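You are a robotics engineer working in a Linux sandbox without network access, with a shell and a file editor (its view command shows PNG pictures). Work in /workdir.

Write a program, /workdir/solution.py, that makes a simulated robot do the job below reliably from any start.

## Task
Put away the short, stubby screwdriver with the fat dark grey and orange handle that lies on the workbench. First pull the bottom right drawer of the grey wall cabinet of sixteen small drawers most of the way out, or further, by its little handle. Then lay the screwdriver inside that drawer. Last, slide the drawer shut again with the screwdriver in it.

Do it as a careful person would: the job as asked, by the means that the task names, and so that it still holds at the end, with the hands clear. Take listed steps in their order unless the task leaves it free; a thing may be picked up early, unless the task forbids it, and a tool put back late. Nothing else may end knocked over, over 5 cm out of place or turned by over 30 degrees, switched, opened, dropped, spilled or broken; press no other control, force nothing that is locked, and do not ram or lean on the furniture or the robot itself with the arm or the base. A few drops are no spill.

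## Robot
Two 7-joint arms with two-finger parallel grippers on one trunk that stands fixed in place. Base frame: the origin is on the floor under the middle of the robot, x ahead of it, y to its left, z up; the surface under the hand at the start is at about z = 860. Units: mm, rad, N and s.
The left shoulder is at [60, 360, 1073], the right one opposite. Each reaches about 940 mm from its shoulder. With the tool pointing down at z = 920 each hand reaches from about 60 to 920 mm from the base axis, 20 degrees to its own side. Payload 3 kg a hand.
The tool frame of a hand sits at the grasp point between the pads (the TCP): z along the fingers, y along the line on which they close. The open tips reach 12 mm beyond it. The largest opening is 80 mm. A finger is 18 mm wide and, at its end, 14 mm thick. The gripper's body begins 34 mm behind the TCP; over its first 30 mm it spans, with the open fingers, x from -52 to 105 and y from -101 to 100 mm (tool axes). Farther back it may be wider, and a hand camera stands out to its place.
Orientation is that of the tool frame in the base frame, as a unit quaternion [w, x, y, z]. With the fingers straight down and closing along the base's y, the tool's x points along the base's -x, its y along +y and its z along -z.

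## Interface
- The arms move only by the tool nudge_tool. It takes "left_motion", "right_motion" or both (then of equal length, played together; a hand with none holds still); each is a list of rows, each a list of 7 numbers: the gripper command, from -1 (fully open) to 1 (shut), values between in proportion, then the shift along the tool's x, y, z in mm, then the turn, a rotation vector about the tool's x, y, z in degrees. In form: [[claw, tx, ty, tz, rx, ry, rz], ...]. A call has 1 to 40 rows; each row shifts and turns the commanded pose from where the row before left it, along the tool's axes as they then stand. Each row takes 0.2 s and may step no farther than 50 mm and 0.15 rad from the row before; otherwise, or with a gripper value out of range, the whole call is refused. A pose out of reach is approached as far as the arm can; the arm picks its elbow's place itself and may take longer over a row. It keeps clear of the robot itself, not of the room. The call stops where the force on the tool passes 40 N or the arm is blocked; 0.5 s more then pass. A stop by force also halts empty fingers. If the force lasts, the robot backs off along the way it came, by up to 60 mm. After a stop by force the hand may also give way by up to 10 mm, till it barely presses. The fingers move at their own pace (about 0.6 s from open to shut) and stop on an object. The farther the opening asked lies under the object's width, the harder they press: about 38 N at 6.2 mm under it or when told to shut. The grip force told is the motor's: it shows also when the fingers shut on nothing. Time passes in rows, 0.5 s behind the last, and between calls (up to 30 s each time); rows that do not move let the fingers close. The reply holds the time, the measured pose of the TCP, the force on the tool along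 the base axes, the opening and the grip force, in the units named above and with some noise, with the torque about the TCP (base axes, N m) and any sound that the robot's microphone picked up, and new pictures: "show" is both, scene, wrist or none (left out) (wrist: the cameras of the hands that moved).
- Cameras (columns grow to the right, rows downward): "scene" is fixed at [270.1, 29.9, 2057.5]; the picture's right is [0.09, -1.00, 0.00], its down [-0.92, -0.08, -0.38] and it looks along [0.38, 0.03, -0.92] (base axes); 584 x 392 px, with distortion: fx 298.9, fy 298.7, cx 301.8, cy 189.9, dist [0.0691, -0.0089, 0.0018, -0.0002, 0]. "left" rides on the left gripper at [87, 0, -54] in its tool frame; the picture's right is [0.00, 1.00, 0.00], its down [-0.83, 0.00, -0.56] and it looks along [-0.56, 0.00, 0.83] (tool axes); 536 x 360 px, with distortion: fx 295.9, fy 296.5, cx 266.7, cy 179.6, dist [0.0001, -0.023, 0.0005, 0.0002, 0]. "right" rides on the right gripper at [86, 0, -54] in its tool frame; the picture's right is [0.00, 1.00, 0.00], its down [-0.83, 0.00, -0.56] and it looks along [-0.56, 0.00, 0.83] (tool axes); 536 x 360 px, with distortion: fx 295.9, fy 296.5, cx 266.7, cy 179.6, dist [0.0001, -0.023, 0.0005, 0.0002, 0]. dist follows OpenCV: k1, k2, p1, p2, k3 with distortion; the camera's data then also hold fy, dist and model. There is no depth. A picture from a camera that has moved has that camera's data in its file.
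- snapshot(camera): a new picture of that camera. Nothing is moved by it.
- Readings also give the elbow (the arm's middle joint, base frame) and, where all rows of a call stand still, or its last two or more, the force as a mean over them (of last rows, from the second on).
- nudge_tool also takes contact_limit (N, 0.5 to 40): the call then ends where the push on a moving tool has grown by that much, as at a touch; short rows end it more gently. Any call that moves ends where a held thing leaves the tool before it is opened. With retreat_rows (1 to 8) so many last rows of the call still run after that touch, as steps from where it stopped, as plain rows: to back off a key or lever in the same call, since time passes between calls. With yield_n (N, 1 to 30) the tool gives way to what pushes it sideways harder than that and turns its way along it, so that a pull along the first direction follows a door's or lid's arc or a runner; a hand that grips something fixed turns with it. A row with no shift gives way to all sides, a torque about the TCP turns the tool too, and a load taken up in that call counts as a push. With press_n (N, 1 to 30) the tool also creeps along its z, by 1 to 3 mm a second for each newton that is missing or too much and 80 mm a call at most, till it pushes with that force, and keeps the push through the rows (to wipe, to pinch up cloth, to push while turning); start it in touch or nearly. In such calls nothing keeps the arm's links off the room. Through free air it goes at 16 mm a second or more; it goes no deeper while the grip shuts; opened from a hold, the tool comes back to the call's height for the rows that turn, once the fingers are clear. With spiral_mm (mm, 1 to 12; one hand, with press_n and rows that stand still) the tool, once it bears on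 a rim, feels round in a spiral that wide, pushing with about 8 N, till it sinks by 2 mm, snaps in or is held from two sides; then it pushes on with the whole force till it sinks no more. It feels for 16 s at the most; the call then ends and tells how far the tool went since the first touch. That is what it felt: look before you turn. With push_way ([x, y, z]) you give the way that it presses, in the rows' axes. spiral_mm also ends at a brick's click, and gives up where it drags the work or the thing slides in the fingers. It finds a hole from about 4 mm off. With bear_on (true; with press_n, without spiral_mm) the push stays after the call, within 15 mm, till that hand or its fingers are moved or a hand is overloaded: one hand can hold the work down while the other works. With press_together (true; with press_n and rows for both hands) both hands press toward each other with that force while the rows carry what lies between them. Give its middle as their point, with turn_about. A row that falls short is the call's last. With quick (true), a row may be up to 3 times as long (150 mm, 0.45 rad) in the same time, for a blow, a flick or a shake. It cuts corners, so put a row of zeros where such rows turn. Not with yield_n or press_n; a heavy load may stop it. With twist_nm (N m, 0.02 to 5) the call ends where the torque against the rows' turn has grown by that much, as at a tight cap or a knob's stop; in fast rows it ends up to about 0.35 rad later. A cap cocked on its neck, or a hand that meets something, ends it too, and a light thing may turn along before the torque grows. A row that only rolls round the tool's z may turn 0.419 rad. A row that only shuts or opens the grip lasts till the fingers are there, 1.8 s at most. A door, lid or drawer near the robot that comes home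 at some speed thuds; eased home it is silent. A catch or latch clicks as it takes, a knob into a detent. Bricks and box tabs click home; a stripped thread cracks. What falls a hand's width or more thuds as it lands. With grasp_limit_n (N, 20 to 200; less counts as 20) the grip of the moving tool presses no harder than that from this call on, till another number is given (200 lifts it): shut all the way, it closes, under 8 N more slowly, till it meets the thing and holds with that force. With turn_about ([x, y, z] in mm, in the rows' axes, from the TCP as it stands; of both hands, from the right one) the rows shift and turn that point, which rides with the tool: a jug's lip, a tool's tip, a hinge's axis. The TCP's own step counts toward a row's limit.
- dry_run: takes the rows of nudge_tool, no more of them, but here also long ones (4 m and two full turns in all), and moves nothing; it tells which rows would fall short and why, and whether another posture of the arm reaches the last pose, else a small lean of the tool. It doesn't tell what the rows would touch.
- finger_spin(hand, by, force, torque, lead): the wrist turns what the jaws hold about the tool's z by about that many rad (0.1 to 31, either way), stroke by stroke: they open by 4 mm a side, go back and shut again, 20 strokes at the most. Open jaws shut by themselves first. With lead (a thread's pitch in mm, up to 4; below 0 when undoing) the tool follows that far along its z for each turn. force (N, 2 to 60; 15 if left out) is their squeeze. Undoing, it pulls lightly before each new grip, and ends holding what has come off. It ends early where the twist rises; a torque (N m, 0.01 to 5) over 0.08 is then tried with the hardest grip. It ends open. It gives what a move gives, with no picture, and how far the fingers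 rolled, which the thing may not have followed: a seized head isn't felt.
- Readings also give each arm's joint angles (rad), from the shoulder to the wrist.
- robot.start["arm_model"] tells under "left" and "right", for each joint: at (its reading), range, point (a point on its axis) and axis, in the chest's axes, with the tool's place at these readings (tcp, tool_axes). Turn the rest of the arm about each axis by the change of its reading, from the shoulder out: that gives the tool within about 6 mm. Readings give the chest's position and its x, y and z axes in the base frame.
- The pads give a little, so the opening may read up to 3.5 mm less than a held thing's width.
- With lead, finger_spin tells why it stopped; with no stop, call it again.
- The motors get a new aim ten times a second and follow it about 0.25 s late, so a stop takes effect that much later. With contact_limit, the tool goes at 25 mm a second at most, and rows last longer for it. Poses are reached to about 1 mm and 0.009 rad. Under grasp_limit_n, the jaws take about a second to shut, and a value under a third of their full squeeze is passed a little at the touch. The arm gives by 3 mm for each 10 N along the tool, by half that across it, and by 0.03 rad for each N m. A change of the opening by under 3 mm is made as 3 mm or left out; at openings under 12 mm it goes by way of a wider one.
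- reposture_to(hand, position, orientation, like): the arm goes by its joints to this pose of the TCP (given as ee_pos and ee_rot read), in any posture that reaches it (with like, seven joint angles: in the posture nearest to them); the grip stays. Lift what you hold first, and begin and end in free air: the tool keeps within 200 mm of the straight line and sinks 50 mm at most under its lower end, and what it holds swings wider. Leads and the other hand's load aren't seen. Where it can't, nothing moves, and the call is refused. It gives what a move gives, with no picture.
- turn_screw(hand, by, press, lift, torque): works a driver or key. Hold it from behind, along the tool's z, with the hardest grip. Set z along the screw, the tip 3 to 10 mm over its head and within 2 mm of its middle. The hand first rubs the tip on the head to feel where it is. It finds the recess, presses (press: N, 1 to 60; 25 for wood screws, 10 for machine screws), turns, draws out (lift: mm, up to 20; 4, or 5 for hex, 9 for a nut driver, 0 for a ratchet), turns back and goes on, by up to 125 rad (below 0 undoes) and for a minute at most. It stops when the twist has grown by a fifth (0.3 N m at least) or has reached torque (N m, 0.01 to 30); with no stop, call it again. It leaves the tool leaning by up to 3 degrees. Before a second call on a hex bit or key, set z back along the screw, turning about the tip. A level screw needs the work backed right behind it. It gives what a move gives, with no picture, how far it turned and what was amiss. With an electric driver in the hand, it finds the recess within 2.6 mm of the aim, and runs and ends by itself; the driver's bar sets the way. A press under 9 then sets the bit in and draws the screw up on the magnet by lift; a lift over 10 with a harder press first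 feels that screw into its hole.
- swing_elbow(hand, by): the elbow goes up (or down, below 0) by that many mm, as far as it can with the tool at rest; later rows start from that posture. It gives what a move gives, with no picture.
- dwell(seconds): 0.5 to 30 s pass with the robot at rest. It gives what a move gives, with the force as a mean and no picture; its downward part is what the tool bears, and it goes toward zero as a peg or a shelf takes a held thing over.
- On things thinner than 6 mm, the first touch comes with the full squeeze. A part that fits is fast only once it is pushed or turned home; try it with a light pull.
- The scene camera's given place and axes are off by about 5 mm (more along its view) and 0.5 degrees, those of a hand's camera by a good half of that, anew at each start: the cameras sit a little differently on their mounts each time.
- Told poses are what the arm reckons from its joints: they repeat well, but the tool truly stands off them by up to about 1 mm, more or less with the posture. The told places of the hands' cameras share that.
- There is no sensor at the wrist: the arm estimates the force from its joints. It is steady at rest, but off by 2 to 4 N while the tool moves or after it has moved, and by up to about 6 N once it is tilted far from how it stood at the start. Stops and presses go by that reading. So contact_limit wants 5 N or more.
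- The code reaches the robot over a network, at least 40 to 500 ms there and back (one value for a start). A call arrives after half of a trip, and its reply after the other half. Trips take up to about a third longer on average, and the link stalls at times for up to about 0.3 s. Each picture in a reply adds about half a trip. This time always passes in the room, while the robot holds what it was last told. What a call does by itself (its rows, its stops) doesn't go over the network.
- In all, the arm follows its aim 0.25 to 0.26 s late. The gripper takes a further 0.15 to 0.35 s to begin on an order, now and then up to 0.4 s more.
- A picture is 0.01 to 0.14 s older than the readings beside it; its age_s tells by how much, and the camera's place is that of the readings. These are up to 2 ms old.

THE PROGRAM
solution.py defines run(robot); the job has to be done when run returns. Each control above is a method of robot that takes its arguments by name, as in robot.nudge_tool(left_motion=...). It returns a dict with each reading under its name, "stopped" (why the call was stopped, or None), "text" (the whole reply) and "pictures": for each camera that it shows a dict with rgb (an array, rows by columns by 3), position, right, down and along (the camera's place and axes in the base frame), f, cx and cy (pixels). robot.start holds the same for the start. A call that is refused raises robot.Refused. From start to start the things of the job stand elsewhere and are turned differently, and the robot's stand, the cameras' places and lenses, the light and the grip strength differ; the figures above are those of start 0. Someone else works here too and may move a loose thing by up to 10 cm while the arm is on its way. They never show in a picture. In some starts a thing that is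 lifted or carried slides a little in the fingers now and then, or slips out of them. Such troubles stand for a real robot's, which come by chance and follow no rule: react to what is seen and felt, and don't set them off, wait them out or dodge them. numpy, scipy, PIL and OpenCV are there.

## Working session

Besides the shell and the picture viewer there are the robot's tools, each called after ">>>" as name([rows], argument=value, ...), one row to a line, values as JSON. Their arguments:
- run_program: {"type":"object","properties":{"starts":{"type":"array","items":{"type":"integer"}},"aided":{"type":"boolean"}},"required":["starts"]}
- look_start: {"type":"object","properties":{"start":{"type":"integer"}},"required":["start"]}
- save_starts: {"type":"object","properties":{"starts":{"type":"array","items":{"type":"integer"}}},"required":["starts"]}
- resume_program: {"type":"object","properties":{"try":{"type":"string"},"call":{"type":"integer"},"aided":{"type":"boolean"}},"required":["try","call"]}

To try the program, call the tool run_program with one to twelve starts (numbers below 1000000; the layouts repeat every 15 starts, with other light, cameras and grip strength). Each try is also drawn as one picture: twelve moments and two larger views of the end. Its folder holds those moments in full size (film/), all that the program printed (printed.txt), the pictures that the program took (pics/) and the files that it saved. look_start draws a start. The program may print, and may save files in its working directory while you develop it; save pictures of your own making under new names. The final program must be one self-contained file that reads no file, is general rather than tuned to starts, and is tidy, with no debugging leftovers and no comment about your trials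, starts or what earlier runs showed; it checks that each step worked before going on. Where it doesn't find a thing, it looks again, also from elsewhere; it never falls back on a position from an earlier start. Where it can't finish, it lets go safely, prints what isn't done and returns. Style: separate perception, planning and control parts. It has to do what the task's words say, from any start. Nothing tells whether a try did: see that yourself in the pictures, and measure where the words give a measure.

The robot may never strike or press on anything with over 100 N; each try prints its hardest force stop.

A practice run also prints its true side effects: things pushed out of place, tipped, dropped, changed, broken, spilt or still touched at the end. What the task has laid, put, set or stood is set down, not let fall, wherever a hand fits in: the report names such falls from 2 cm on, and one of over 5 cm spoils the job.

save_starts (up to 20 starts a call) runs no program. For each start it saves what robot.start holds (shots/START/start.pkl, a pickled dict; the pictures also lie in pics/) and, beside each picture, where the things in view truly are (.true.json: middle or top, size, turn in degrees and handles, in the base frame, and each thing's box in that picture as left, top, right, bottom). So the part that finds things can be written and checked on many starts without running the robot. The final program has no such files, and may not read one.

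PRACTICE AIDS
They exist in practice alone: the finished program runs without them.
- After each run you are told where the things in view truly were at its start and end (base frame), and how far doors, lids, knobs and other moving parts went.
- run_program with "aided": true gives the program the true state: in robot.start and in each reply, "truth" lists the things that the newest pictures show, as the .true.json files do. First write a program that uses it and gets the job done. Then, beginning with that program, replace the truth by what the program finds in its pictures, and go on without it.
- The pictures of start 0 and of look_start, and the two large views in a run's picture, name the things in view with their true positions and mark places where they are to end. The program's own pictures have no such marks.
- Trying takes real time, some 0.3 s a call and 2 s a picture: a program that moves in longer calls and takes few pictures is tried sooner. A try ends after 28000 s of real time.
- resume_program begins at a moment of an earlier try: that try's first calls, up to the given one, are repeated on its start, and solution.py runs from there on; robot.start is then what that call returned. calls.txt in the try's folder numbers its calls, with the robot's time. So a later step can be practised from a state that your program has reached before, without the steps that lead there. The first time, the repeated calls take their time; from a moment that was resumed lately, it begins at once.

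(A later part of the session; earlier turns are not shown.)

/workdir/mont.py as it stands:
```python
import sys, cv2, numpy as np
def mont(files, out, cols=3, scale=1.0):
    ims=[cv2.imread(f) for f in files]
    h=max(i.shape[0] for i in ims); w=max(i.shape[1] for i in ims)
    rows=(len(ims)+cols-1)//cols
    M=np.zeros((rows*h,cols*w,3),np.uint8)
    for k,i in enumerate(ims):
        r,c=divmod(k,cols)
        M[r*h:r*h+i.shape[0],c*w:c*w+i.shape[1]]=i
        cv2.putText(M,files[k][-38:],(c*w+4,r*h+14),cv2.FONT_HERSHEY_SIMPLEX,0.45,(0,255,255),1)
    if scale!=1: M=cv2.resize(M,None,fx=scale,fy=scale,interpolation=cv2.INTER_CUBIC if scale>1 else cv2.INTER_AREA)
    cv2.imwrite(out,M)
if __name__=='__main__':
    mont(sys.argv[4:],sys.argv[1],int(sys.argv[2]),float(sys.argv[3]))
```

View /workdir/viz/a.png

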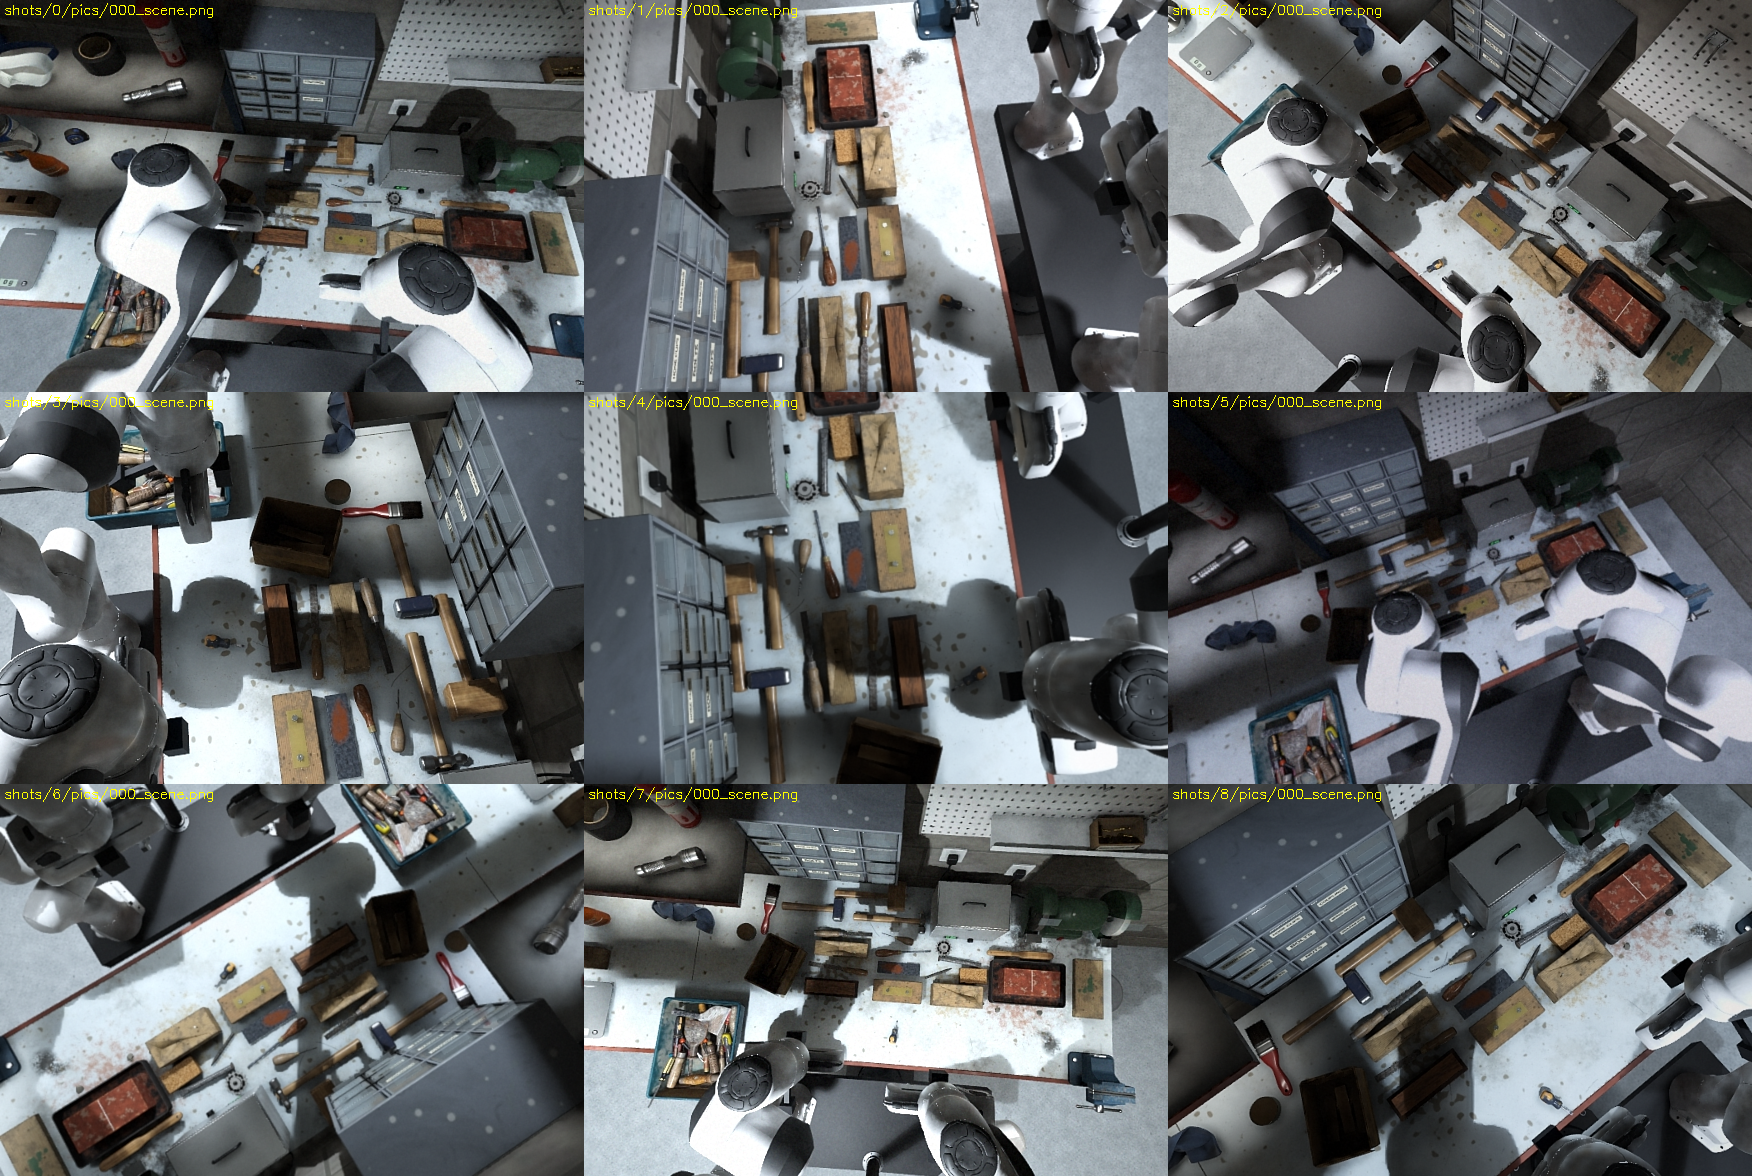

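View /workdir/viz/b.png

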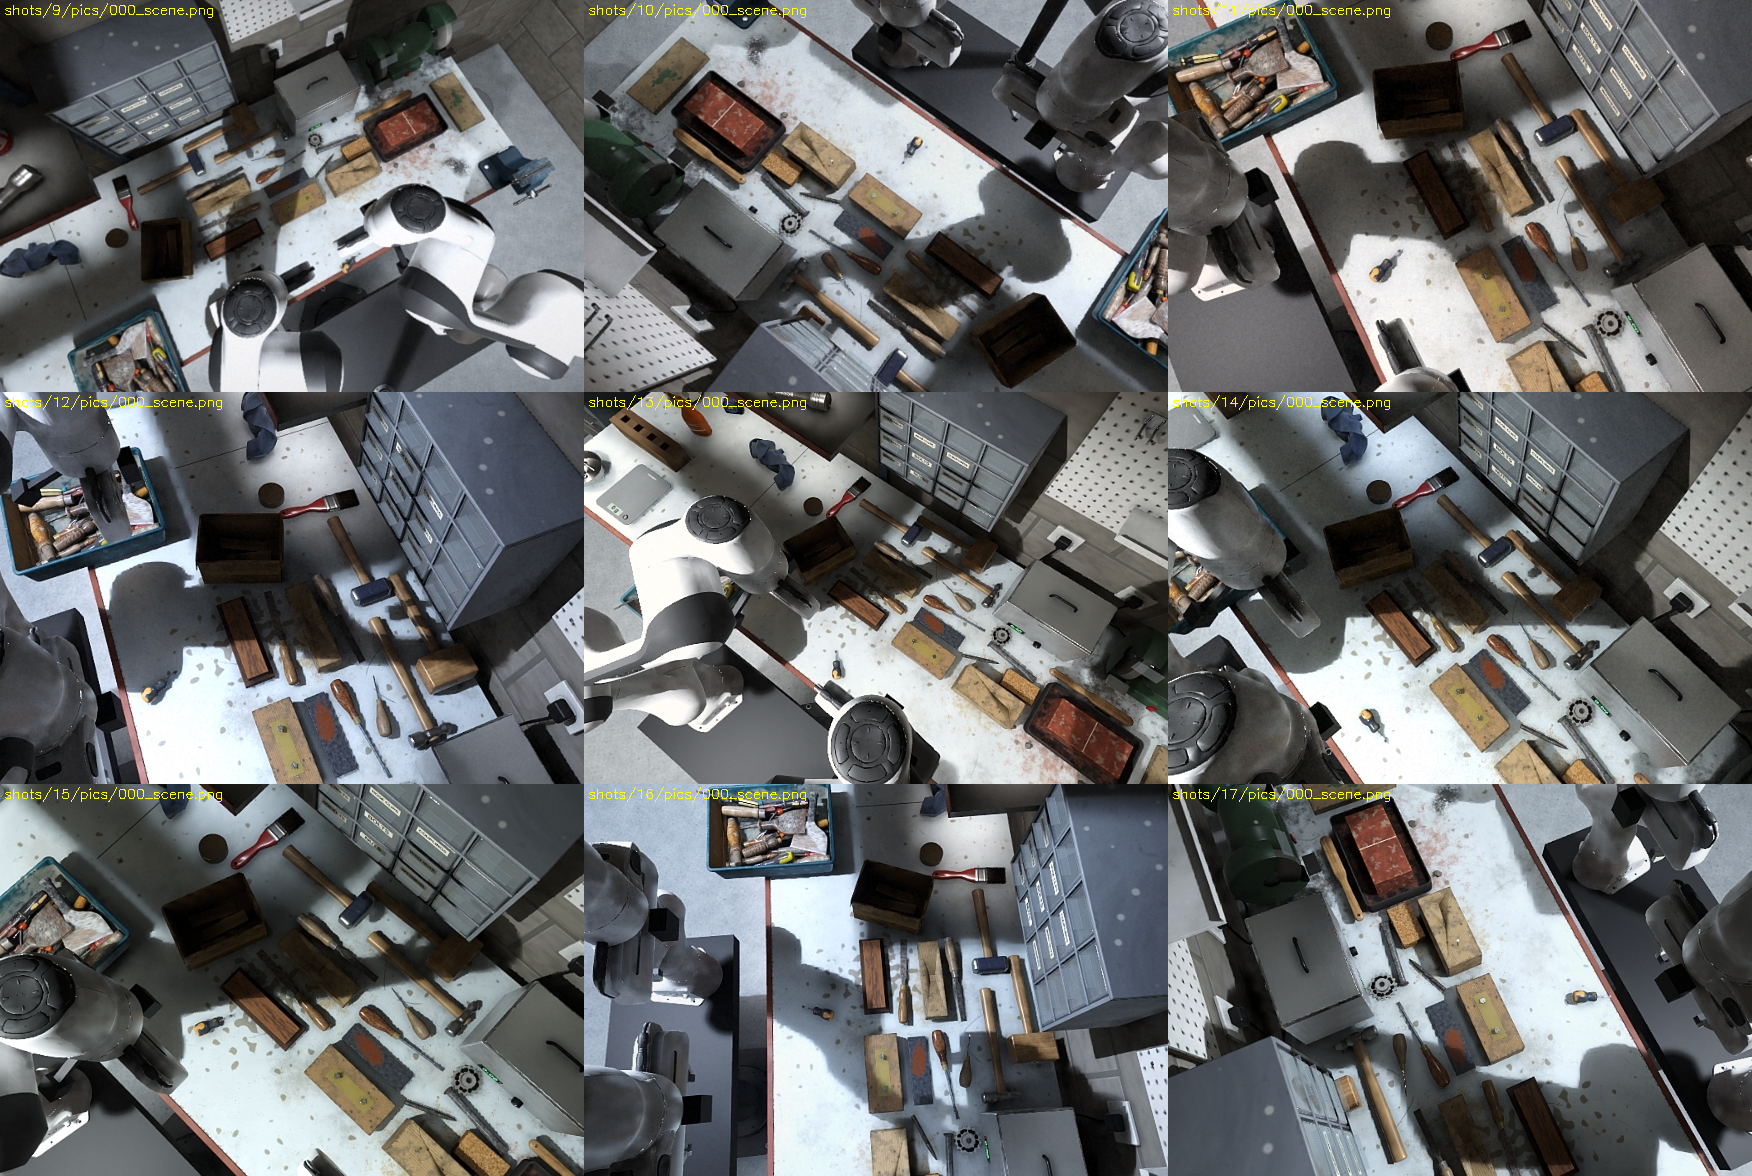

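```bash
cd /workdir; python3 mont.py viz/a.png 4 0.9 shots/{0,1,2,3,4,5,6,7}/pics/000_{right,left}.png; python3 -c "
import json,pickle
for i in range(20):
    s=pickle.load(open(f'shots/{i}/start.pkl','rb'))
    for c in ('left','right','scene'):
        p=s[c] if c in s else s['pictures'][c]
        print(i,c,p['rgb'].shape,p['f'],p['fy'],p['cx'],p['cy'],p['dist'],p['model'], (p['position']-s[c+'_ee_pos']).round(1) if c!='scene' else '', p['along'])
print(s.keys())
"
```

```text
0 left (360, 536, 3) 295.9 296.5 266.7 179.6 [ 0.0001 -0.023   0.0005  0.0002  0.    ] radial [-86.9  -0.1  53.8] [ 5.640e-01  1.000e-04 -8.257e-01]
0 right (360, 536, 3) 295.9 296.5 266.7 179.6 [ 0.0001 -0.023   0.0005  0.0002  0.    ] radial [-86.3  -0.2  53.2] [ 0.5615  0.0011 -0.8275]
0 scene (392, 584, 3) 298.9 298.7 301.8 189.9 [ 0.0691 -0.0089  0.0018 -0.0002  0.    ] radial  [ 0.3818  0.0326 -0.9237]
1 left (360, 536, 3) 295.9 296.5 266.7 179.6 [ 0.0001 -0.023   0.0005  0.0002  0.    ] radial [-86.4  -0.3  54.1] [ 5.602e-01 -4.000e-04 -8.284e-01]
1 right (360, 536, 3) 295.9 296.5 266.7 179.6 [ 0.0001 -0.023   0.0005  0.0002  0.    ] radial [-86.4   0.3  53.5] [ 0.56   -0.001  -0.8284]
1 scene (392, 584, 3) 448.6 448.4 301.8 189.9 [ 0.0691 -0.0089  0.0018 -0.0002  0.    ] radial  [-0.042  -0.3893 -0.9201]
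2 left (360, 536, 3) 295.9 296.5 266.7 179.6 [ 0.0001 -0.023   0.0005  0.0002  0.    ] radial [-85.8   0.2  54.7] [ 5.615e-01  3.000e-04 -8.275e-01]
2 right (360, 536, 3) 295.9 296.5 266.7 179.6 [ 0.0001 -0.023   0.0005  0.0002  0.    ] radial [-85.8   0.   52.9] [ 5.614e-01  4.000e-04 -8.275e-01]
2 scene (392, 584, 3) 351.8 351.6 301.8 189.9 [ 0.0691 -0.0089  0.0018 -0.0002  0.    ] radial  [ 0.1182  0.1013 -0.9878]
3 left (360, 536, 3) 295.9 296.5 266.7 179.6 [ 0.0001 -0.023   0.0005  0.0002  0.    ] radial [-86.3   0.1  54.1] [ 5.623e-01  7.000e-04 -8.270e-01]
3 right (360, 536, 3) 295.9 296.5 266.7 179.6 [ 0.0001 -0.023   0.0005  0.0002  0.    ] radial [-86.3   0.3  53.2] [ 0.5632 -0.0023 -0.8263]
3 scene (392, 584, 3) 526.0 525.6 301.8 189.9 [ 0.0691 -0.0089  0.0018 -0.0002  0.    ] radial  [ 0.0626  0.4394 -0.8961]
4 left (360, 536, 3) 295.9 296.5 266.7 179.6 [ 0.0001 -0.023   0.0005  0.0002  0.    ] radial [-86.5   0.2  54.2] [ 5.622e-01  7.000e-04 -8.271e-01]
4 right (360, 536, 3) 295.9 296.5 266.7 179.6 [ 0.0001 -0.023   0.0005  0.0002  0.    ] radial [-86.6  -0.1  53.3] [ 5.634e-01  4.000e-04 -8.262e-01]
4 scene (392, 584, 3) 505.8 505.5 301.8 189.9 [ 0.0691 -0.0089  0.0018 -0.0002  0.    ] radial  [-0.0158 -0.1386 -0.9902]
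5 left (360, 536, 3) 295.9 296.5 266.7 179.6 [ 0.0001 -0.023   0.0005  0.0002  0.    ] radial [-86.1   0.2  54.4] [ 5.622e-01  2.000e-04 -8.270e-01]
5 right (360, 536, 3) 295.9 296.5 266.7 179.6 [ 0.0001 -0.023   0.0005  0.0002  0.    ] radial [-86.2   0.2  53.1] [ 0.5622 -0.0011 -0.827 ]
5 scene (392, 584, 3) 304.6 304.4 301.8 189.9 [ 0.0691 -0.0089  0.0018 -0.0002  0.    ] radial  [ 0.3125 -0.1318 -0.9407]
6 left (360, 536, 3) 295.9 296.5 266.7 179.6 [ 0.0001 -0.023   0.0005  0.0002  0.    ] radial [-86.2   0.3  54.2] [ 0.5633 -0.0015 -0.8263]
6 right (360, 536, 3) 295.9 296.5 266.7 179.6 [ 0.0001 -0.023   0.0005  0.0002  0.    ] radial [-86.1  -0.1  53. ] [ 5.631e-01 -5.000e-04 -8.264e-01]
6 scene (392, 584, 3) 385.4 385.2 301.8 189.9 [ 0.0691 -0.0089  0.0018 -0.0002  0.    ] radial  [-0.1189  0.0757 -0.99  ]
7 left (360, 536, 3) 295.9 296.5 266.7 179.6 [ 0.0001 -0.023   0.0005  0.0002  0.    ] radial [-86.4   0.3  54.3] [ 0.5615 -0.0013 -0.8275]
7 right (360, 536, 3) 295.9 296.5 266.7 179.6 [ 0.0001 -0.023   0.0005  0.0002  0.    ] radial [-86.3   0.1  53.3] [ 0.5604 -0.0023 -0.8282]
7 scene (392, 584, 3) 303.7 303.5 301.8 189.9 [ 0.0691 -0.0089  0.0018 -0.0002  0.    ] radial  [ 0.1198  0.0094 -0.9927]
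8 left (360, 536, 3) 295.9 296.5 266.7 179.6 [ 0.0001 -0.023   0.0005  0.0002  0.    ] radial [-86.2  -0.2  54.1] [ 5.624e-01  6.000e-04 -8.269e-01]
8 right (360, 536, 3) 295.9 296.5 266.7 179.6 [ 0.0001 -0.023   0.0005  0.0002  0.    ] radial [-86.3  -0.1  52.7] [ 0.5633  0.0009 -0.8262]
8 scene (392, 584, 3) 454.6 454.3 301.8 189.9 [ 0.0691 -0.0089  0.0018 -0.0002  0.    ] radial  [ 0.2022 -0.1564 -0.9668]
9 left (360, 536, 3) 295.9 296.5 266.7 179.6 [ 0.0001 -0.023   0.0005  0.0002  0.    ] radial [-86.3   0.6  54.4] [ 0.565  -0.0012 -0.8251]
9 right (360, 536, 3) 295.9 296.5 266.7 179.6 [ 0.0001 -0.023   0.0005  0.0002  0.    ] radial [-86.2   0.   52.9] [ 5.635e-01  8.000e-04 -8.262e-01]
9 scene (392, 584, 3) 341.1 340.8 301.8 189.9 [ 0.0691 -0.0089  0.0018 -0.0002  0.    ] radial  [ 0.1877 -0.1026 -0.9768]
10 left (360, 536, 3) 295.9 296.5 266.7 179.6 [ 0.0001 -0.023   0.0005  0.0002  0.    ] radial [-86.1   0.   54.2] [ 0.564  -0.002  -0.8258]
10 right (360, 536, 3) 295.9 296.5 266.7 179.6 [ 0.0001 -0.023   0.0005  0.0002  0.    ] radial [-86.1   0.   52.9] [ 0.5615 -0.0013 -0.8275]
10 scene (392, 584, 3) 441.9 441.6 301.8 189.9 [ 0.0691 -0.0089  0.0018 -0.0002  0.    ] radial  [-0.1798 -0.1384 -0.9739]
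11 left (360, 536, 3) 295.9 296.5 266.7 179.6 [ 0.0001 -0.023   0.0005  0.0002  0.    ] radial [-86.3  -0.3  54.1] [ 0.5625  0.0012 -0.8267]
11 right (360, 536, 3) 295.9 296.5 266.7 179.6 [ 0.0001 -0.023   0.0005  0.0002  0.    ] radial [-86.4   0.   52.9] [ 0.5617  0.     -0.8273]
11 scene (392, 584, 3) 533.6 533.3 301.8 189.9 [ 0.0691 -0.0089  0.0018 -0.0002  0.    ] radial  [ 0.1182  0.2135 -0.9698]
12 left (360, 536, 3) 295.9 296.5 266.7 179.6 [ 0.0001 -0.023   0.0005  0.0002  0.    ] radial [-86.1   0.3  54.2] [ 5.641e-01 -6.000e-04 -8.257e-01]
12 right (360, 536, 3) 295.9 296.5 266.7 179.6 [ 0.0001 -0.023   0.0005  0.0002  0.    ] radial [-85.7   0.   52.9] [ 5.628e-01 -3.000e-04 -8.267e-01]
12 scene (392, 584, 3) 533.6 533.3 301.8 189.9 [ 0.0691 -0.0089  0.0018 -0.0002  0.    ] radial  [ 0.1643  0.418  -0.8935]
13 left (360, 536, 3) 295.9 296.5 266.7 179.6 [ 0.0001 -0.023   0.0005  0.0002  0.    ] radial [-86.5   0.2  54.2] [ 0.5618  0.001  -0.8273]
13 right (360, 536, 3) 295.9 296.5 266.7 179.6 [ 0.0001 -0.023   0.0005  0.0002  0.    ] radial [-86.1  -0.2  53.4] [ 5.603e-01 -7.000e-04 -8.283e-01]
13 scene (392, 584, 3) 369.0 368.7 301.8 189.9 [ 0.0691 -0.0089  0.0018 -0.0002  0.    ] radial  [ 0.2569  0.1912 -0.9473]
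14 left (360, 536, 3) 295.9 296.5 266.7 179.6 [ 0.0001 -0.023   0.0005  0.0002  0.    ] radial [-86.4   0.4  54.1] [ 5.613e-01 -5.000e-04 -8.276e-01]
14 right (360, 536, 3) 295.9 296.5 266.7 179.6 [ 0.0001 -0.023   0.0005  0.0002  0.    ] radial [-86.4  -0.1  53.2] [ 0.5615  0.0009 -0.8275]
14 scene (392, 584, 3) 486.8 486.5 301.8 189.9 [ 0.0691 -0.0089  0.0018 -0.0002  0.    ] radial  [ 0.2531  0.2942 -0.9216]
15 left (360, 536, 3) 295.9 296.5 266.7 179.6 [ 0.0001 -0.023   0.0005  0.0002  0.    ] radial [-85.8   0.3  54. ] [ 5.625e-01  3.000e-04 -8.268e-01]
15 right (360, 536, 3) 295.9 296.5 266.7 179.6 [ 0.0001 -0.023   0.0005  0.0002  0.    ] radial [-85.9   0.2  53.3] [ 0.5619 -0.0015 -0.8272]
15 scene (392, 584, 3) 533.6 533.3 301.8 189.9 [ 0.0691 -0.0089  0.0018 -0.0002  0.    ] radial  [ 0.1503  0.1409 -0.9786]
16 left (360, 536, 3) 295.9 296.5 266.7 179.6 [ 0.0001 -0.023   0.0005  0.0002  0.    ] radial [-86.7   0.2  54.4] [ 5.624e-01  4.000e-04 -8.269e-01]
16 right (360, 536, 3) 295.9 296.5 266.7 179.6 [ 0.0001 -0.023   0.0005  0.0002  0.    ] radial [-86.4   0.4  53.1] [ 5.631e-01 -8.000e-04 -8.264e-01]
16 scene (392, 584, 3) 450.0 449.8 301.8 189.9 [ 0.0691 -0.0089  0.0018 -0.0002  0.    ] radial  [ 0.023   0.2757 -0.961 ]
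17 left (360, 536, 3) 295.9 296.5 266.7 179.6 [ 0.0001 -0.023   0.0005  0.0002  0.    ] radial [-86.4   0.1  54.3] [ 5.636e-01  5.000e-04 -8.261e-01]
17 right (360, 536, 3) 295.9 296.5 266.7 179.6 [ 0.0001 -0.023   0.0005  0.0002  0.    ] radial [-86.3   0.1  53.1] [ 0.5627  0.0012 -0.8267]
17 scene (392, 584, 3) 533.6 533.3 301.8 189.9 [ 0.0691 -0.0089  0.0018 -0.0002  0.    ] radial  [-0.1325 -0.2969 -0.9457]
18 left (360, 536, 3) 295.9 296.5 266.7 179.6 [ 0.0001 -0.023   0.0005  0.0002  0.    ] radial [-86.    0.1  54.2] [ 0.5637 -0.0022 -0.8261]
18 right (360, 536, 3) 295.9 296.5 266.7 179.6 [ 0.0001 -0.023   0.0005  0.0002  0.    ] radial [-86.3  -0.3  53. ] [ 0.5635 -0.0014 -0.8262]
18 scene (392, 584, 3) 456.6 456.3 301.8 189.9 [ 0.0691 -0.0089  0.0018 -0.0002  0.    ] radial  [ 0.2929  0.3394 -0.8939]
19 left (360, 536, 3) 295.9 296.5 266.7 179.6 [ 0.0001 -0.023   0.0005  0.0002  0.    ] radial [-86.4   0.5  54.3] [ 5.629e-01 -4.000e-04 -8.265e-01]
19 right (360, 536, 3) 295.9 296.5 266.7 179.6 [ 0.0001 -0.023   0.0005  0.0002  0.    ] radial [-86.2  -0.1  53. ] [ 0.5626  0.001  -0.8267]
19 scene (392, 584, 3) 533.6 533.3 301.8 189.9 [ 0.0691 -0.0089  0.0018 -0.0002  0.    ] radial  [-0.088   0.2161 -0.9724]
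dict_keys(['stopped', 'text', 't', 'left_ee_pos', 'left_ee_rot', 'left_ft_force', 'left_wrist_torque', 'left_grip_width', 'left_grip_force', 'left_joint angles', 'left_elbow', 'right_ee_pos', 'right_ee_rot', 'right_ft_force', 'right_wrist_torque', 'right_grip_width', 'right_grip_force', 'right_joint angles', 'right_elbow', 'chest position', 'chest axes', 'pictures', 'arm_model'])
```

View /workdir/viz/a.png

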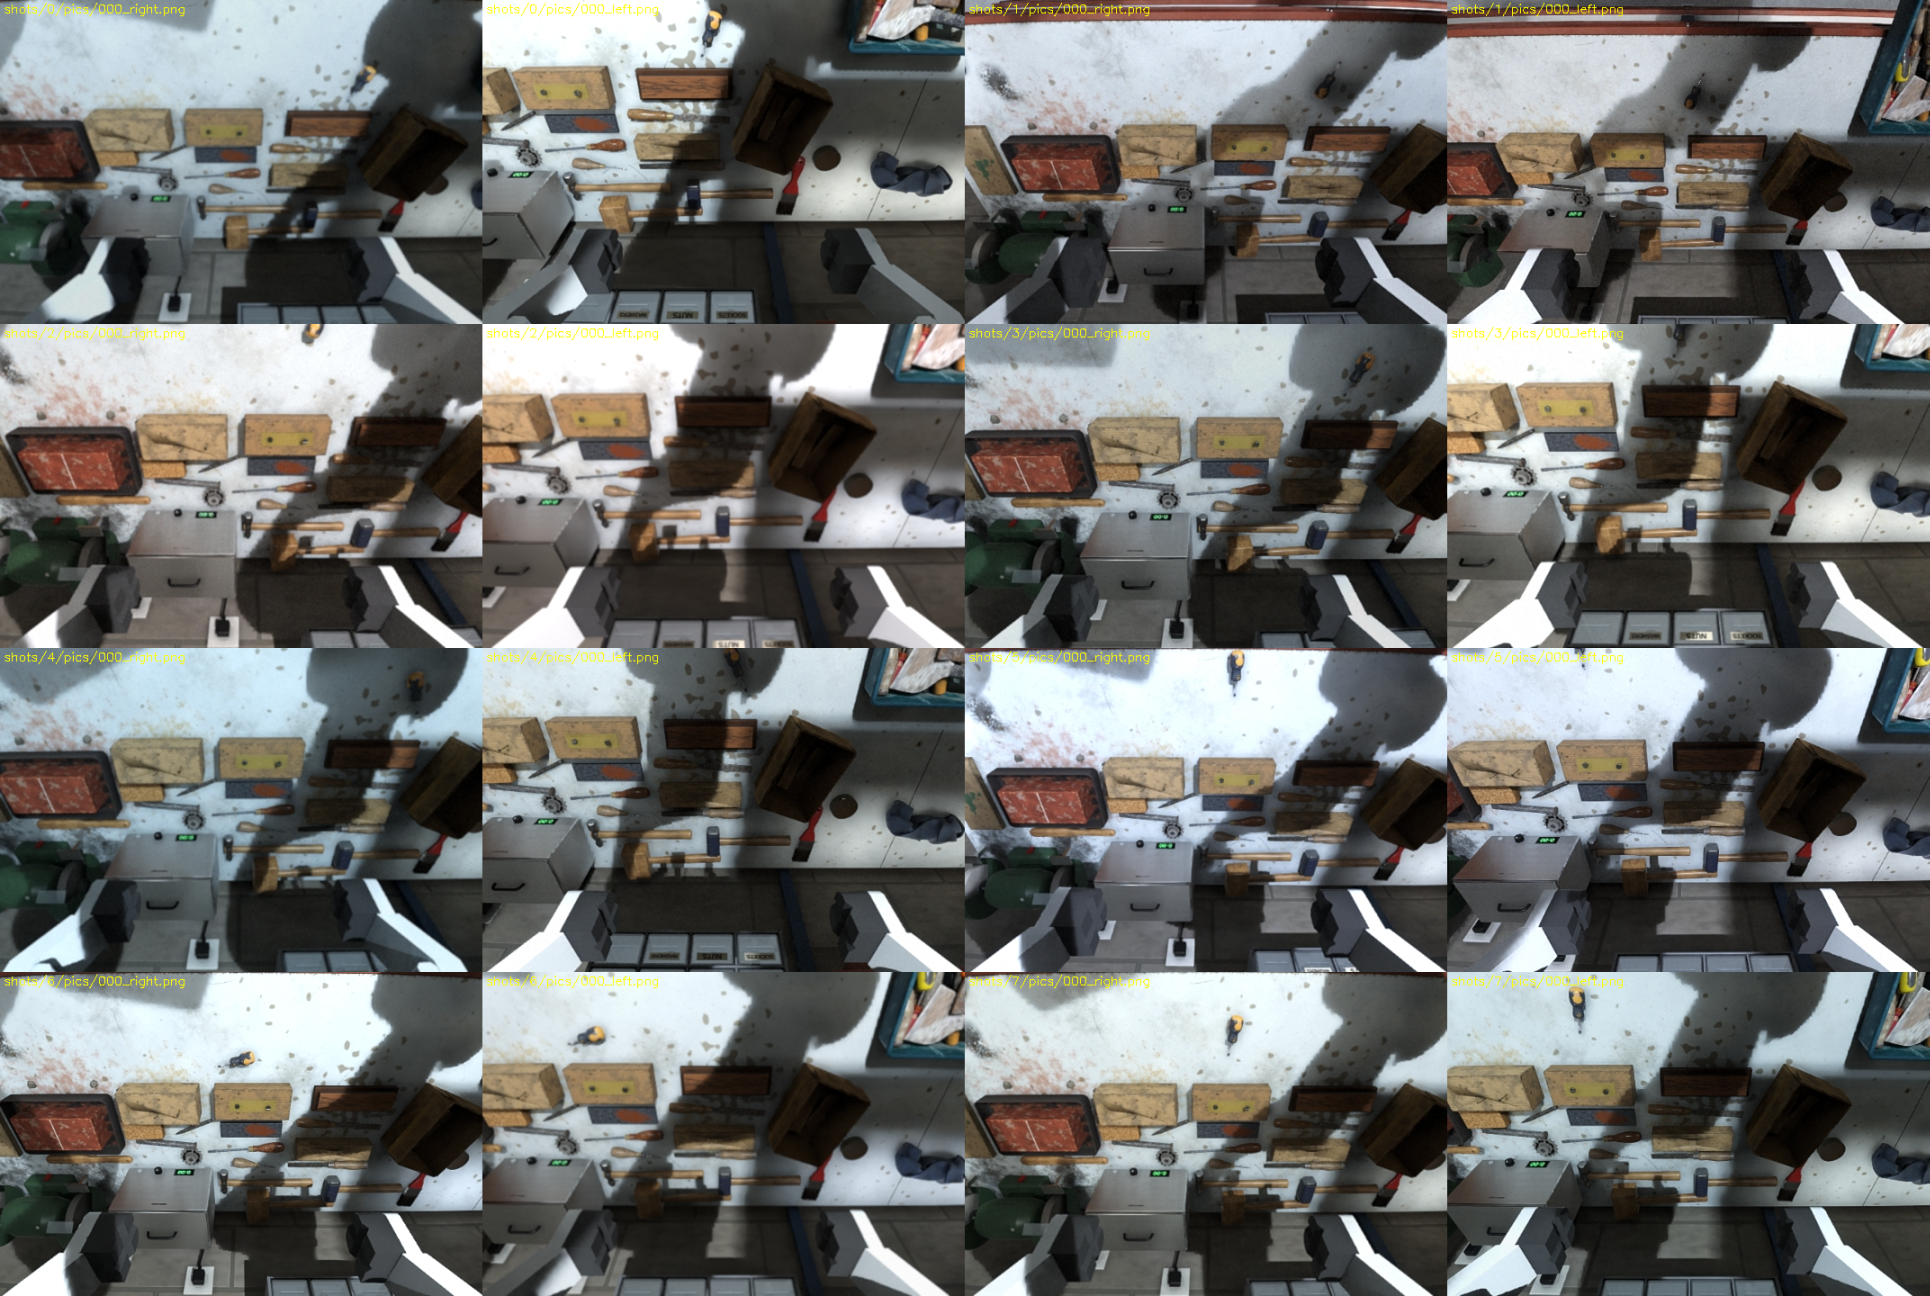

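```bash
cd /workdir; cat > kin.py <<'E'
import numpy as np, pickle
from scipy.spatial.transform import Rotation as Rot
from scipy.optimize import least_squares
def rod(a,t):
    K=np.array([[0,-a[2],a[1]],[a[2],0,-a[0]],[-a[1],a[0],0]])
    return np.eye(3)+np.sin(t)*K+(1-np.cos(t))*K@K
class Arm:
    def __init__(s,start,side):
        m=start['arm_model'][side]
        s.q0=np.array(m['at']); s.rng=np.array(m['range'])
        C=np.array(start['chest axes']).T; c=np.array(start['chest position'])
        s.pt=np.array(m['point'])@C.T+c; ax=np.array(m['axis'])@C.T; s.ax=ax/np.linalg.norm(ax,axis=1)[:,None]
        s.tcp=C@np.array(m['tcp'])+c; s.R0=Rot.from_matrix(C@np.array(m['tool_axes']).T).as_matrix()
    def fk(s,q,full=False):
        R=np.eye(3); t=np.zeros(3); P=[];A=[]
        for i in range(7):
            P.append(R@s.pt[i]+t); A.append(R@s.ax[i])
            r=rod(s.ax[i],q[i]-s.q0[i])
            t=R@(s.pt[i]-r@s.pt[i])+t; R=R@r
        p=R@s.tcp+t
        if full: return p,R@s.R0,np.array(P),np.array(A)
        return p,R@s.R0
    def ik(s,p,R,q,margin=0.05,it=100):
        q=np.clip(np.array(q,float),s.rng[:,0]+margin,s.rng[:,1]-margin)
        for k in range(it):
            pp,RR,P,A=s.fk(q,True)
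            e=np.r_[(p-pp)/300,Rot.from_matrix(R@RR.T).as_rotvec()]
            if np.linalg.norm(e)<5e-4: return q,True
            J=np.vstack([np.cross(A,pp-P).T/300,A.T])
            free=np.ones(7,bool)
            for _ in range(3):
                Jf=J*free
                dq=Jf.T@np.linalg.solve(Jf@Jf.T+0.002*np.eye(6),e)
                bad=((q+dq<s.rng[:,0]+margin)|(q+dq>s.rng[:,1]-margin))&free
                if not bad.any(): break
                free&=~bad
            n=np.abs(dq).max()
            if n>0.3: dq*=0.3/n
            q=np.clip(q+dq,s.rng[:,0]+margin,s.rng[:,1]-margin)
        return q,False
def tool(z,x):
    z=np.array(z,float);z/=np.linalg.norm(z);x=np.array(x,float);x=x-z*(x@z);x/=np.linalg.norm(x)
    return np.column_stack([x,np.cross(z,x),z])
E
cat > t1.py <<'E'
from kin import *
s=pickle.load(open('shots/0/start.pkl','rb'))
s1=pickle.load(open('shots/1/start.pkl','rb'))
A={k:Arm(s,k) for k in('left','right')}
for k in A: print(A[k].fk(s1[k+'_joint angles']), s1[k+'_ee_pos'])
rng=np.random.default_rng(0)
def reach(a,p,R):
    for t in range(6):
        q0=a.q0.copy() if t==0 else rng.uniform(a.rng[:,0],a.rng[:,1])*0.7
        q,ok=a.ik(p,R,q0)
        if ok: return q
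for hx,hy in [(881,-56),(931,95),(931,44),(831,94),(881,-6),(881,44),(931,-56)]:
  for side in A:
    out=[]
    for th in range(0,91,10):
        t=np.radians(th)
        p=np.array([hx-60,hy,1200])
        r=''
        for sg in (-1,1):
            R=tool([np.sin(t),0,-np.cos(t)],sg*np.array([np.cos(t),0,np.sin(t)]))
            r+='Y' if reach(A[side],p,R) is not None else '.'
        out.append(f'{th}:{r}')
    print(hx,hy,side,*out)
E
python3 t1.py
```

```text
(array([ 291.77874531,  166.07222881, 1471.12109049]), array([[-9.99998794e-01,  1.42137820e-03, -6.26173546e-04],
       [ 1.42074764e-03,  9.99998484e-01,  1.00629940e-03],
       [ 6.27602929e-04,  1.00540855e-03, -9.99999298e-01]])) [291.8, 166.4, 1471.4]
(array([ 317.30781342, -109.85266528, 1461.96230705]), array([[-9.99999574e-01,  9.13607800e-04, -1.31228009e-04],
       [ 9.13586304e-04,  9.99999569e-01,  1.63766281e-04],
       [ 1.31377571e-04,  1.63646323e-04, -9.99999978e-01]])) [317.6, -109.9, 1461.7]
881 -56 left 0:.. 10:.. 20:.. 30:.. 40:.. 50:YY 60:YY 70:YY 80:YY 90:YY
881 -56 right 0:.. 10:.. 20:.. 30:YY 40:YY 50:YY 60:YY 70:Y. 80:YY 90:YY
931 95 left 0:.. 10:.. 20:.. 30:.. 40:YY 50:YY 60:YY 70:YY 80:YY 90:YY
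931 95 right 0:.. 10:.. 20:.. 30:.. 40:.. 50:.. 60:.. 70:.. 80:.. 90:YY
931 44 left 0:.. 10:.. 20:.. 30:.. 40:YY 50:YY 60:YY 70:YY 80:YY 90:YY
931 44 right 0:.. 10:.. 20:.. 30:.. 40:.. 50:.. 60:YY 70:YY 80:Y. 90:YY
831 94 left 0:.. 10:YY 20:YY 30:YY 40:YY 50:YY 60:YY 70:YY 80:YY 90:YY
831 94 right 0:.. 10:.. 20:.. 30:.. 40:YY 50:YY 60:Y. 70:Y. 80:YY 90:.Y
881 -6 left 0:.. 10:.. 20:.. 30:.. 40:YY 50:YY 60:YY 70:YY 80:YY 90:.Y
881 -6 right 0:.. 10:.. 20:.. 30:.. 40:YY 50:YY 60:YY 70:YY 80:Y. 90:YY
881 44 left 0:.. 10:.. 20:.. 30:YY 40:YY 50:YY 60:YY 70:YY 80:YY 90:YY
881 44 right 0:.. 10:.. 20:.. 30:.. 40:YY 50:YY 60:Y. 70:YY 80:YY 90:YY
931 -56 left 0:.. 10:.. 20:.. 30:.. 40:.. 50:.. 60:YY 70:YY 80:YY 90:YY
931 -56 right 0:.. 10:.. 20:.. 30:.. 40:YY 50:Y. 60:YY 70:YY 80:YY 90:YY
```

```bash
cd /workdir; cat > lib_dev.py <<'E'
def quat_R(q): return Rot.from_quat([q[1],q[2],q[3],q[0]]).as_matrix()
def R_quat(R):
    x,y,z,w=Rot.from_matrix(R).as_quat(); return [float(w),float(x),float(y),float(z)]
def tilt(deg,sg=-1):
    t=np.radians(deg); return tool([np.sin(t),0,-np.cos(t)],sg*np.array([np.cos(t),0,np.sin(t)]))
class H:
    def __init__(s,robot):
        s.r=robot; s.last=robot.start; s.grip={'left':-1,'right':-1}
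    def pose(s,side): return np.array(s.last[side+'_ee_pos']),quat_R(s.last[side+'_ee_rot'])
    def rows(s,side,p,R,step=40,ang=0.12):
        p0,R0=s.pose(side)
        if R is None: R=R0
        p=np.array(p,float)
        rv=Rot.from_matrix(R0.T@R).as_rotvec()
        n=int(max(1,np.ceil(np.linalg.norm(p-p0)/step),np.ceil(np.linalg.norm(rv)/ang)))
        rows=[];Rk=R0
        for k in range(n):
            rows.append([s.grip[side],*map(float,Rk.T@(p-p0)/n),*map(float,np.degrees(rv/n))])
            Rk=Rk@Rot.from_rotvec(rv/n).as_matrix()
        return rows
    def go(s,side,p,R=None,step=40,ang=0.12,**kw):
        rows=s.rows(side,p,R,step,ang)
        for i in range(0,len(rows),40):
            s.last=s.r.nudge_tool(**{side+'_motion':rows[i:i+40]},**kw)
            if s.last['stopped']: break
        s.say(side,p)
        return s.last
    def say(s,side,p=None):
        L=s.last
        print(f"t={L['t']:.1f}",side,'aim',None if p is None else np.round(p,1),'at',L[side+'_ee_pos'],'F',L[side+'_ft_force'],'w',L[side+'_grip_width'],'q',L[side+'_joint angles'],L['stopped'] or '')
    def jaws(s,side,width,**kw):
        s.grip[side]=float(np.clip(1-width/40,-1,1))
        s.last=s.r.nudge_tool(**{side+'_motion':[[s.grip[side],0,0,0,0,0,0]]},**kw); s.say(side); return s.last
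    def snap(s,cam):
        r=s.r.snapshot(camera=cam); return r
E
cat > exp1.py <<'E'
def run(robot):
    h=H(robot)
    print(robot.start.get('truth'))
    r=h.go('right',[680,-56,1330],tilt(56)); print(r['text'])
    r=h.snap('right'); print(r['text'], r.keys())
    h.go('right',[780,-56,1250],tilt(56),show='wrist')
    h.go('right',[845,-56,1250],tilt(56),show='wrist')
    h.go('right',[845,-56,1190],tilt(80),show='wrist')
    h.go('right',[800,-200,1250],Rot.from_euler('z',40,degrees=True).as_matrix()@tilt(56),show='wrist')
    h.go('right',[830,-120,1260],Rot.from_euler('z',45,degrees=True).as_matrix()@tilt(50),show='both')
    h.go('right',[600,-150,1260],tilt(56))
    h.go('left',[560,170,1200],tilt(0))
    h.go('right',[560,-80,1290],Rot.from_euler('z',90,degrees=True).as_matrix()@tilt(56),show='both')
E
cat kin.py lib_dev.py exp1.py > solution.py
```

```text
(no output)
```

>>> run_program(starts=[0], aided=true)

```text
start 0: the program ran to its end; ended at 24 s after 10 calls; force stops 0; side effects: none; picture: runs/003_start0/film.png
truly, at the start (base frame, mm): bottom right small parts cabinet drawer middle [964.0, -56.0, 1199.0], slid to 0.0 (shut 0.0, open 125.0); stubby screwdriver middle [448.0, 187.0, 872.0], turned -21.0 degrees; bottom right small parts cabinet drawer inside top [965.0, -56.0, 1182.0], turned -90.0 degrees
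truly, at the end (base frame, mm): bottom right small parts cabinet drawer middle [964.0, -56.0, 1199.0], slid to 0.0 (shut 0.0, open 125.0); stubby screwdriver middle [448.0, 187.0, 872.0], turned -21.0 degrees; oilstone middle [552.0, 130.0, 876.0], turned -90.0 degrees; paring chisel middle [635.0, 110.0, 870.0], turned 84.0 degrees; wedge carton middle [621.0, 343.0, 918.0], turned -111.0 degrees; timber wedge middle [610.0, 309.0, 875.0], turned -19.0 degrees; marked pine rail middle [715.0, 100.0, 880.0], turned -90.0 degrees; left screw middle [555.0, -105.0, 917.0], turned to -1080.0 degrees (shut -1080.0, open 0.0); timber wedge middle [635.0, 340.0, 875.0], turned 159.0 degrees; right screw middle [555.0, -185.0, 909.0], turned to 0.0 degrees (shut -1080.0, open 0.0); timber wedge middle [637.0, 379.0, 875.0], turned -23.0 degrees; third right small parts cabinet drawer middle [964.0, -56.0, 1272.0], slid to 0.0 (shut 0.0, open 125.0); bottom second small parts cabinet drawer middle [964.0, 138.0, 1199.0], slid to 0.0 (shut 0.0, open 125.0); firmer chisel middle [785.0, 100.0, 871.0], turned -86.0 degrees; eye bolt middle [966.0, 235.0, 1259.0], turned 0.0 degrees; second right small parts cabinet drawer middle [964.0, -56.0, 1345.0], slid to 0.0 (shut 0.0, open 125.0)
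truly, parts that move: bottom right small parts cabinet drawer slides from 0 (shut) to 125 (open) mm: 0 at the start, 0 to 0 on the way, 0 at the end; second right small parts cabinet drawer slides from 0 (shut) to 125 (open) mm: 0 at the start, 0 to 0 on the way, 0 at the end; third right small parts cabinet drawer slides from 0 (shut) to 125 (open) mm: 0 at the start, 0 to 0 on the way, 0 at the end; top right small parts cabinet drawer slides from 0 (shut) to 125 (open) mm: 0 at the start, 0 to 0 on the way, 0 at the end; second third small parts cabinet drawer slides from 0 (shut) to 125 (open) mm: 0 at the start, 0 to 0 on the way, 0 at the end; third third small parts cabinet drawer slides from 0 (shut) to 125 (open) mm: 0 at the start, 0 to 0 on the way, 0 at the end; top third small parts cabinet drawer slides from 0 (shut) to 125 (open) mm: 0 at the start, 0 to 0 on the way, 0 at the end; bottom third small parts cabinet drawer slides from 0 (shut) to 125 (open) mm: 0 at the start, 0 to 0 on the way, 0 at the end
, 1214.0]], 'moves': 'slides', 'axis': [-1.0, 0.0, 0.0], 'now': 0.0, 'shut_open': [0.0, 125.0]}, {'name': 'stubby screwdriver', 'centre': [448.0, 187.0, 872.0], 'size': [97.0, 30.0, 30.0], 'yaw': -21.0, 'tilt': 6, 'foot_top_z': [851.0, 892.0]}, {'name': 'bottom right small parts cabinet drawer inside', 'top': [965.0, -56.0, 1182.0], 'size': [83.0, 145.0], 'yaw': -90.0}]
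t=2.8 right aim [ 680  -56 1330] at [679.1, -55.8, 1329.5] F [-1.4, -0.4, 0.8] w 80.1 q [0.314, 0.012, 0.192, 1.733, -0.759, 0.623, 0.955] 
t: 2.8
left_ee_pos: [433.8, 217.4, 1430.6]
left_ee_rot: [0.001, 0.001, 1.0, 0.0]
left_ft_force: [0.5, -1.4, 0.2]
left_wrist_torque: [0.03, -0.14, -0.14]
left_grip_width: 80.1
left_grip_force: 0.1
left_joint angles: [0.23, -0.26, 0.099, 1.389, 0.028, 2.009, 0.337]
left_elbow: [56.0, 352.1, 1399.0]
right_ee_pos: [679.1, -55.8, 1329.5]
right_ee_rot: [0.47, -0.001, 0.883, 0.002]
right_ft_force: [-1.4, -0.4, 0.8]
right_wrist_torque: [-0.09, -0.17, -0.17]
right_grip_width: 80.1
right_grip_force: 0.0
right_joint angles: [0.314, 0.012, 0.192, 1.733, -0.759, 0.623, 0.955]
right_elbow: [136.0, -319.2, 1388.0]
right joints allow a turn about the tool's z of: [1.047, -4.538]
chest position: [0.2, 0.2, 1073.0]
chest axes: [[1.0, 0.0001, -0.0002], [-0.0001, 1.0, -0.0001], [0.0002, 0.0001, 1.0]]
taken dict_keys(['stopped', 'text', 'taken', 'truth', 'pictures'])
t=4.9 right aim [ 780  -56 1250] at [780.9, -57.2, 1250.0] F [-1.9, -1.1, 0.4] w 80.1 q [0.295, 0.323, 0.145, 1.515, -0.848, 0.52, 0.99] 
t=6.2 right aim [ 845  -56 1250] at [844.4, -55.9, 1250.9] F [-2.0, -1.8, 1.2] w 80.1 q [0.288, 0.555, 0.161, 1.18, -0.766, 0.599, 0.852] 
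t=8.1 right aim [ 845  -56 1190] at [846.1, -56.5, 1189.9] F [-2.3, -2.1, 1.4] w 80.1 q [0.592, 0.586, -0.339, 1.3, -1.778, 0.267, 2.026] 
t=11.5 right aim [ 800 -200 1250] at [799.0, -198.1, 1249.6] F [-2.8, -1.0, 4.1] w 80.1 q [-0.916, 0.738, 1.407, 1.642, -0.527, 0.443, -0.258] 
t=13.8 right aim [ 830 -120 1260] at [829.7, -121.7, 1261.2] F [-1.4, -1.5, 2.2] w 80.1 q [-0.548, 0.801, 1.251, 1.276, -0.524, 0.707, -0.297] 
t=17.2 right aim [ 600 -150 1260] at [601.0, -151.0, 1259.8] F [-1.7, -0.6, -1.0] w 80.1 q [-1.955, 0.415, 2.449, 2.208, -1.237, 0.62, 1.237] 
t=19.5 left aim [ 560  170 1200] at [560.1, 170.6, 1199.5] F [0.9, -0.6, -0.1] w 80.1 q [0.229, -0.091, 0.127, 1.843, 0.01, 1.389, 0.353] 
t=23.9 right aim [ 560  -80 1290] at [559.6, -79.7, 1289.3] F [0.1, -0.7, 4.1] w 80.1 q [-1.033, 1.258, 2.025, 1.958, -0.593, 0.993, -0.583]
```

```bash
cd /workdir; ls -R runs/003_start0; cat runs/003_start0/calls.txt | cut -c1-200; python3 mont.py viz/a.png 3 1.2 runs/003_start0/pics/*right.png
```

```text
runs/003_start0:
calls.txt
film
film.png
pics
printed.txt
solution.py

runs/003_start0/film:
00_0s.png
01_6s.png
02_6s.png
03_12s.png
04_12s.png
05_14s.png
06_14s.png
07_20s.png
08_20s.png
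09_24s.png
10_24s.png
11_24s.png

runs/003_start0/pics:
000_left.json
000_left.png
000_right.json
000_right.png
000_scene.json
000_scene.png
002_right.json
002_right.png
003_right.json
003_right.png
004_right.json
004_right.png
006_right.json
006_right.png
007_right.json
007_right.png
009_right.json
009_right.png
009_scene.json
009_scene.png
013_right.json
013_right.png
013_scene.json
013_scene.png
1 2.8 s nudge_tool
2 3.1 s snapshot
3 4.9 s nudge_tool
4 6.2 s nudge_tool
5 8.1 s nudge_tool
6 11.5 s nudge_tool
7 13.8 s nudge_tool
8 17.2 s nudge_tool
9 19.5 s nudge_tool
10 23.9 s nudge_tool
```

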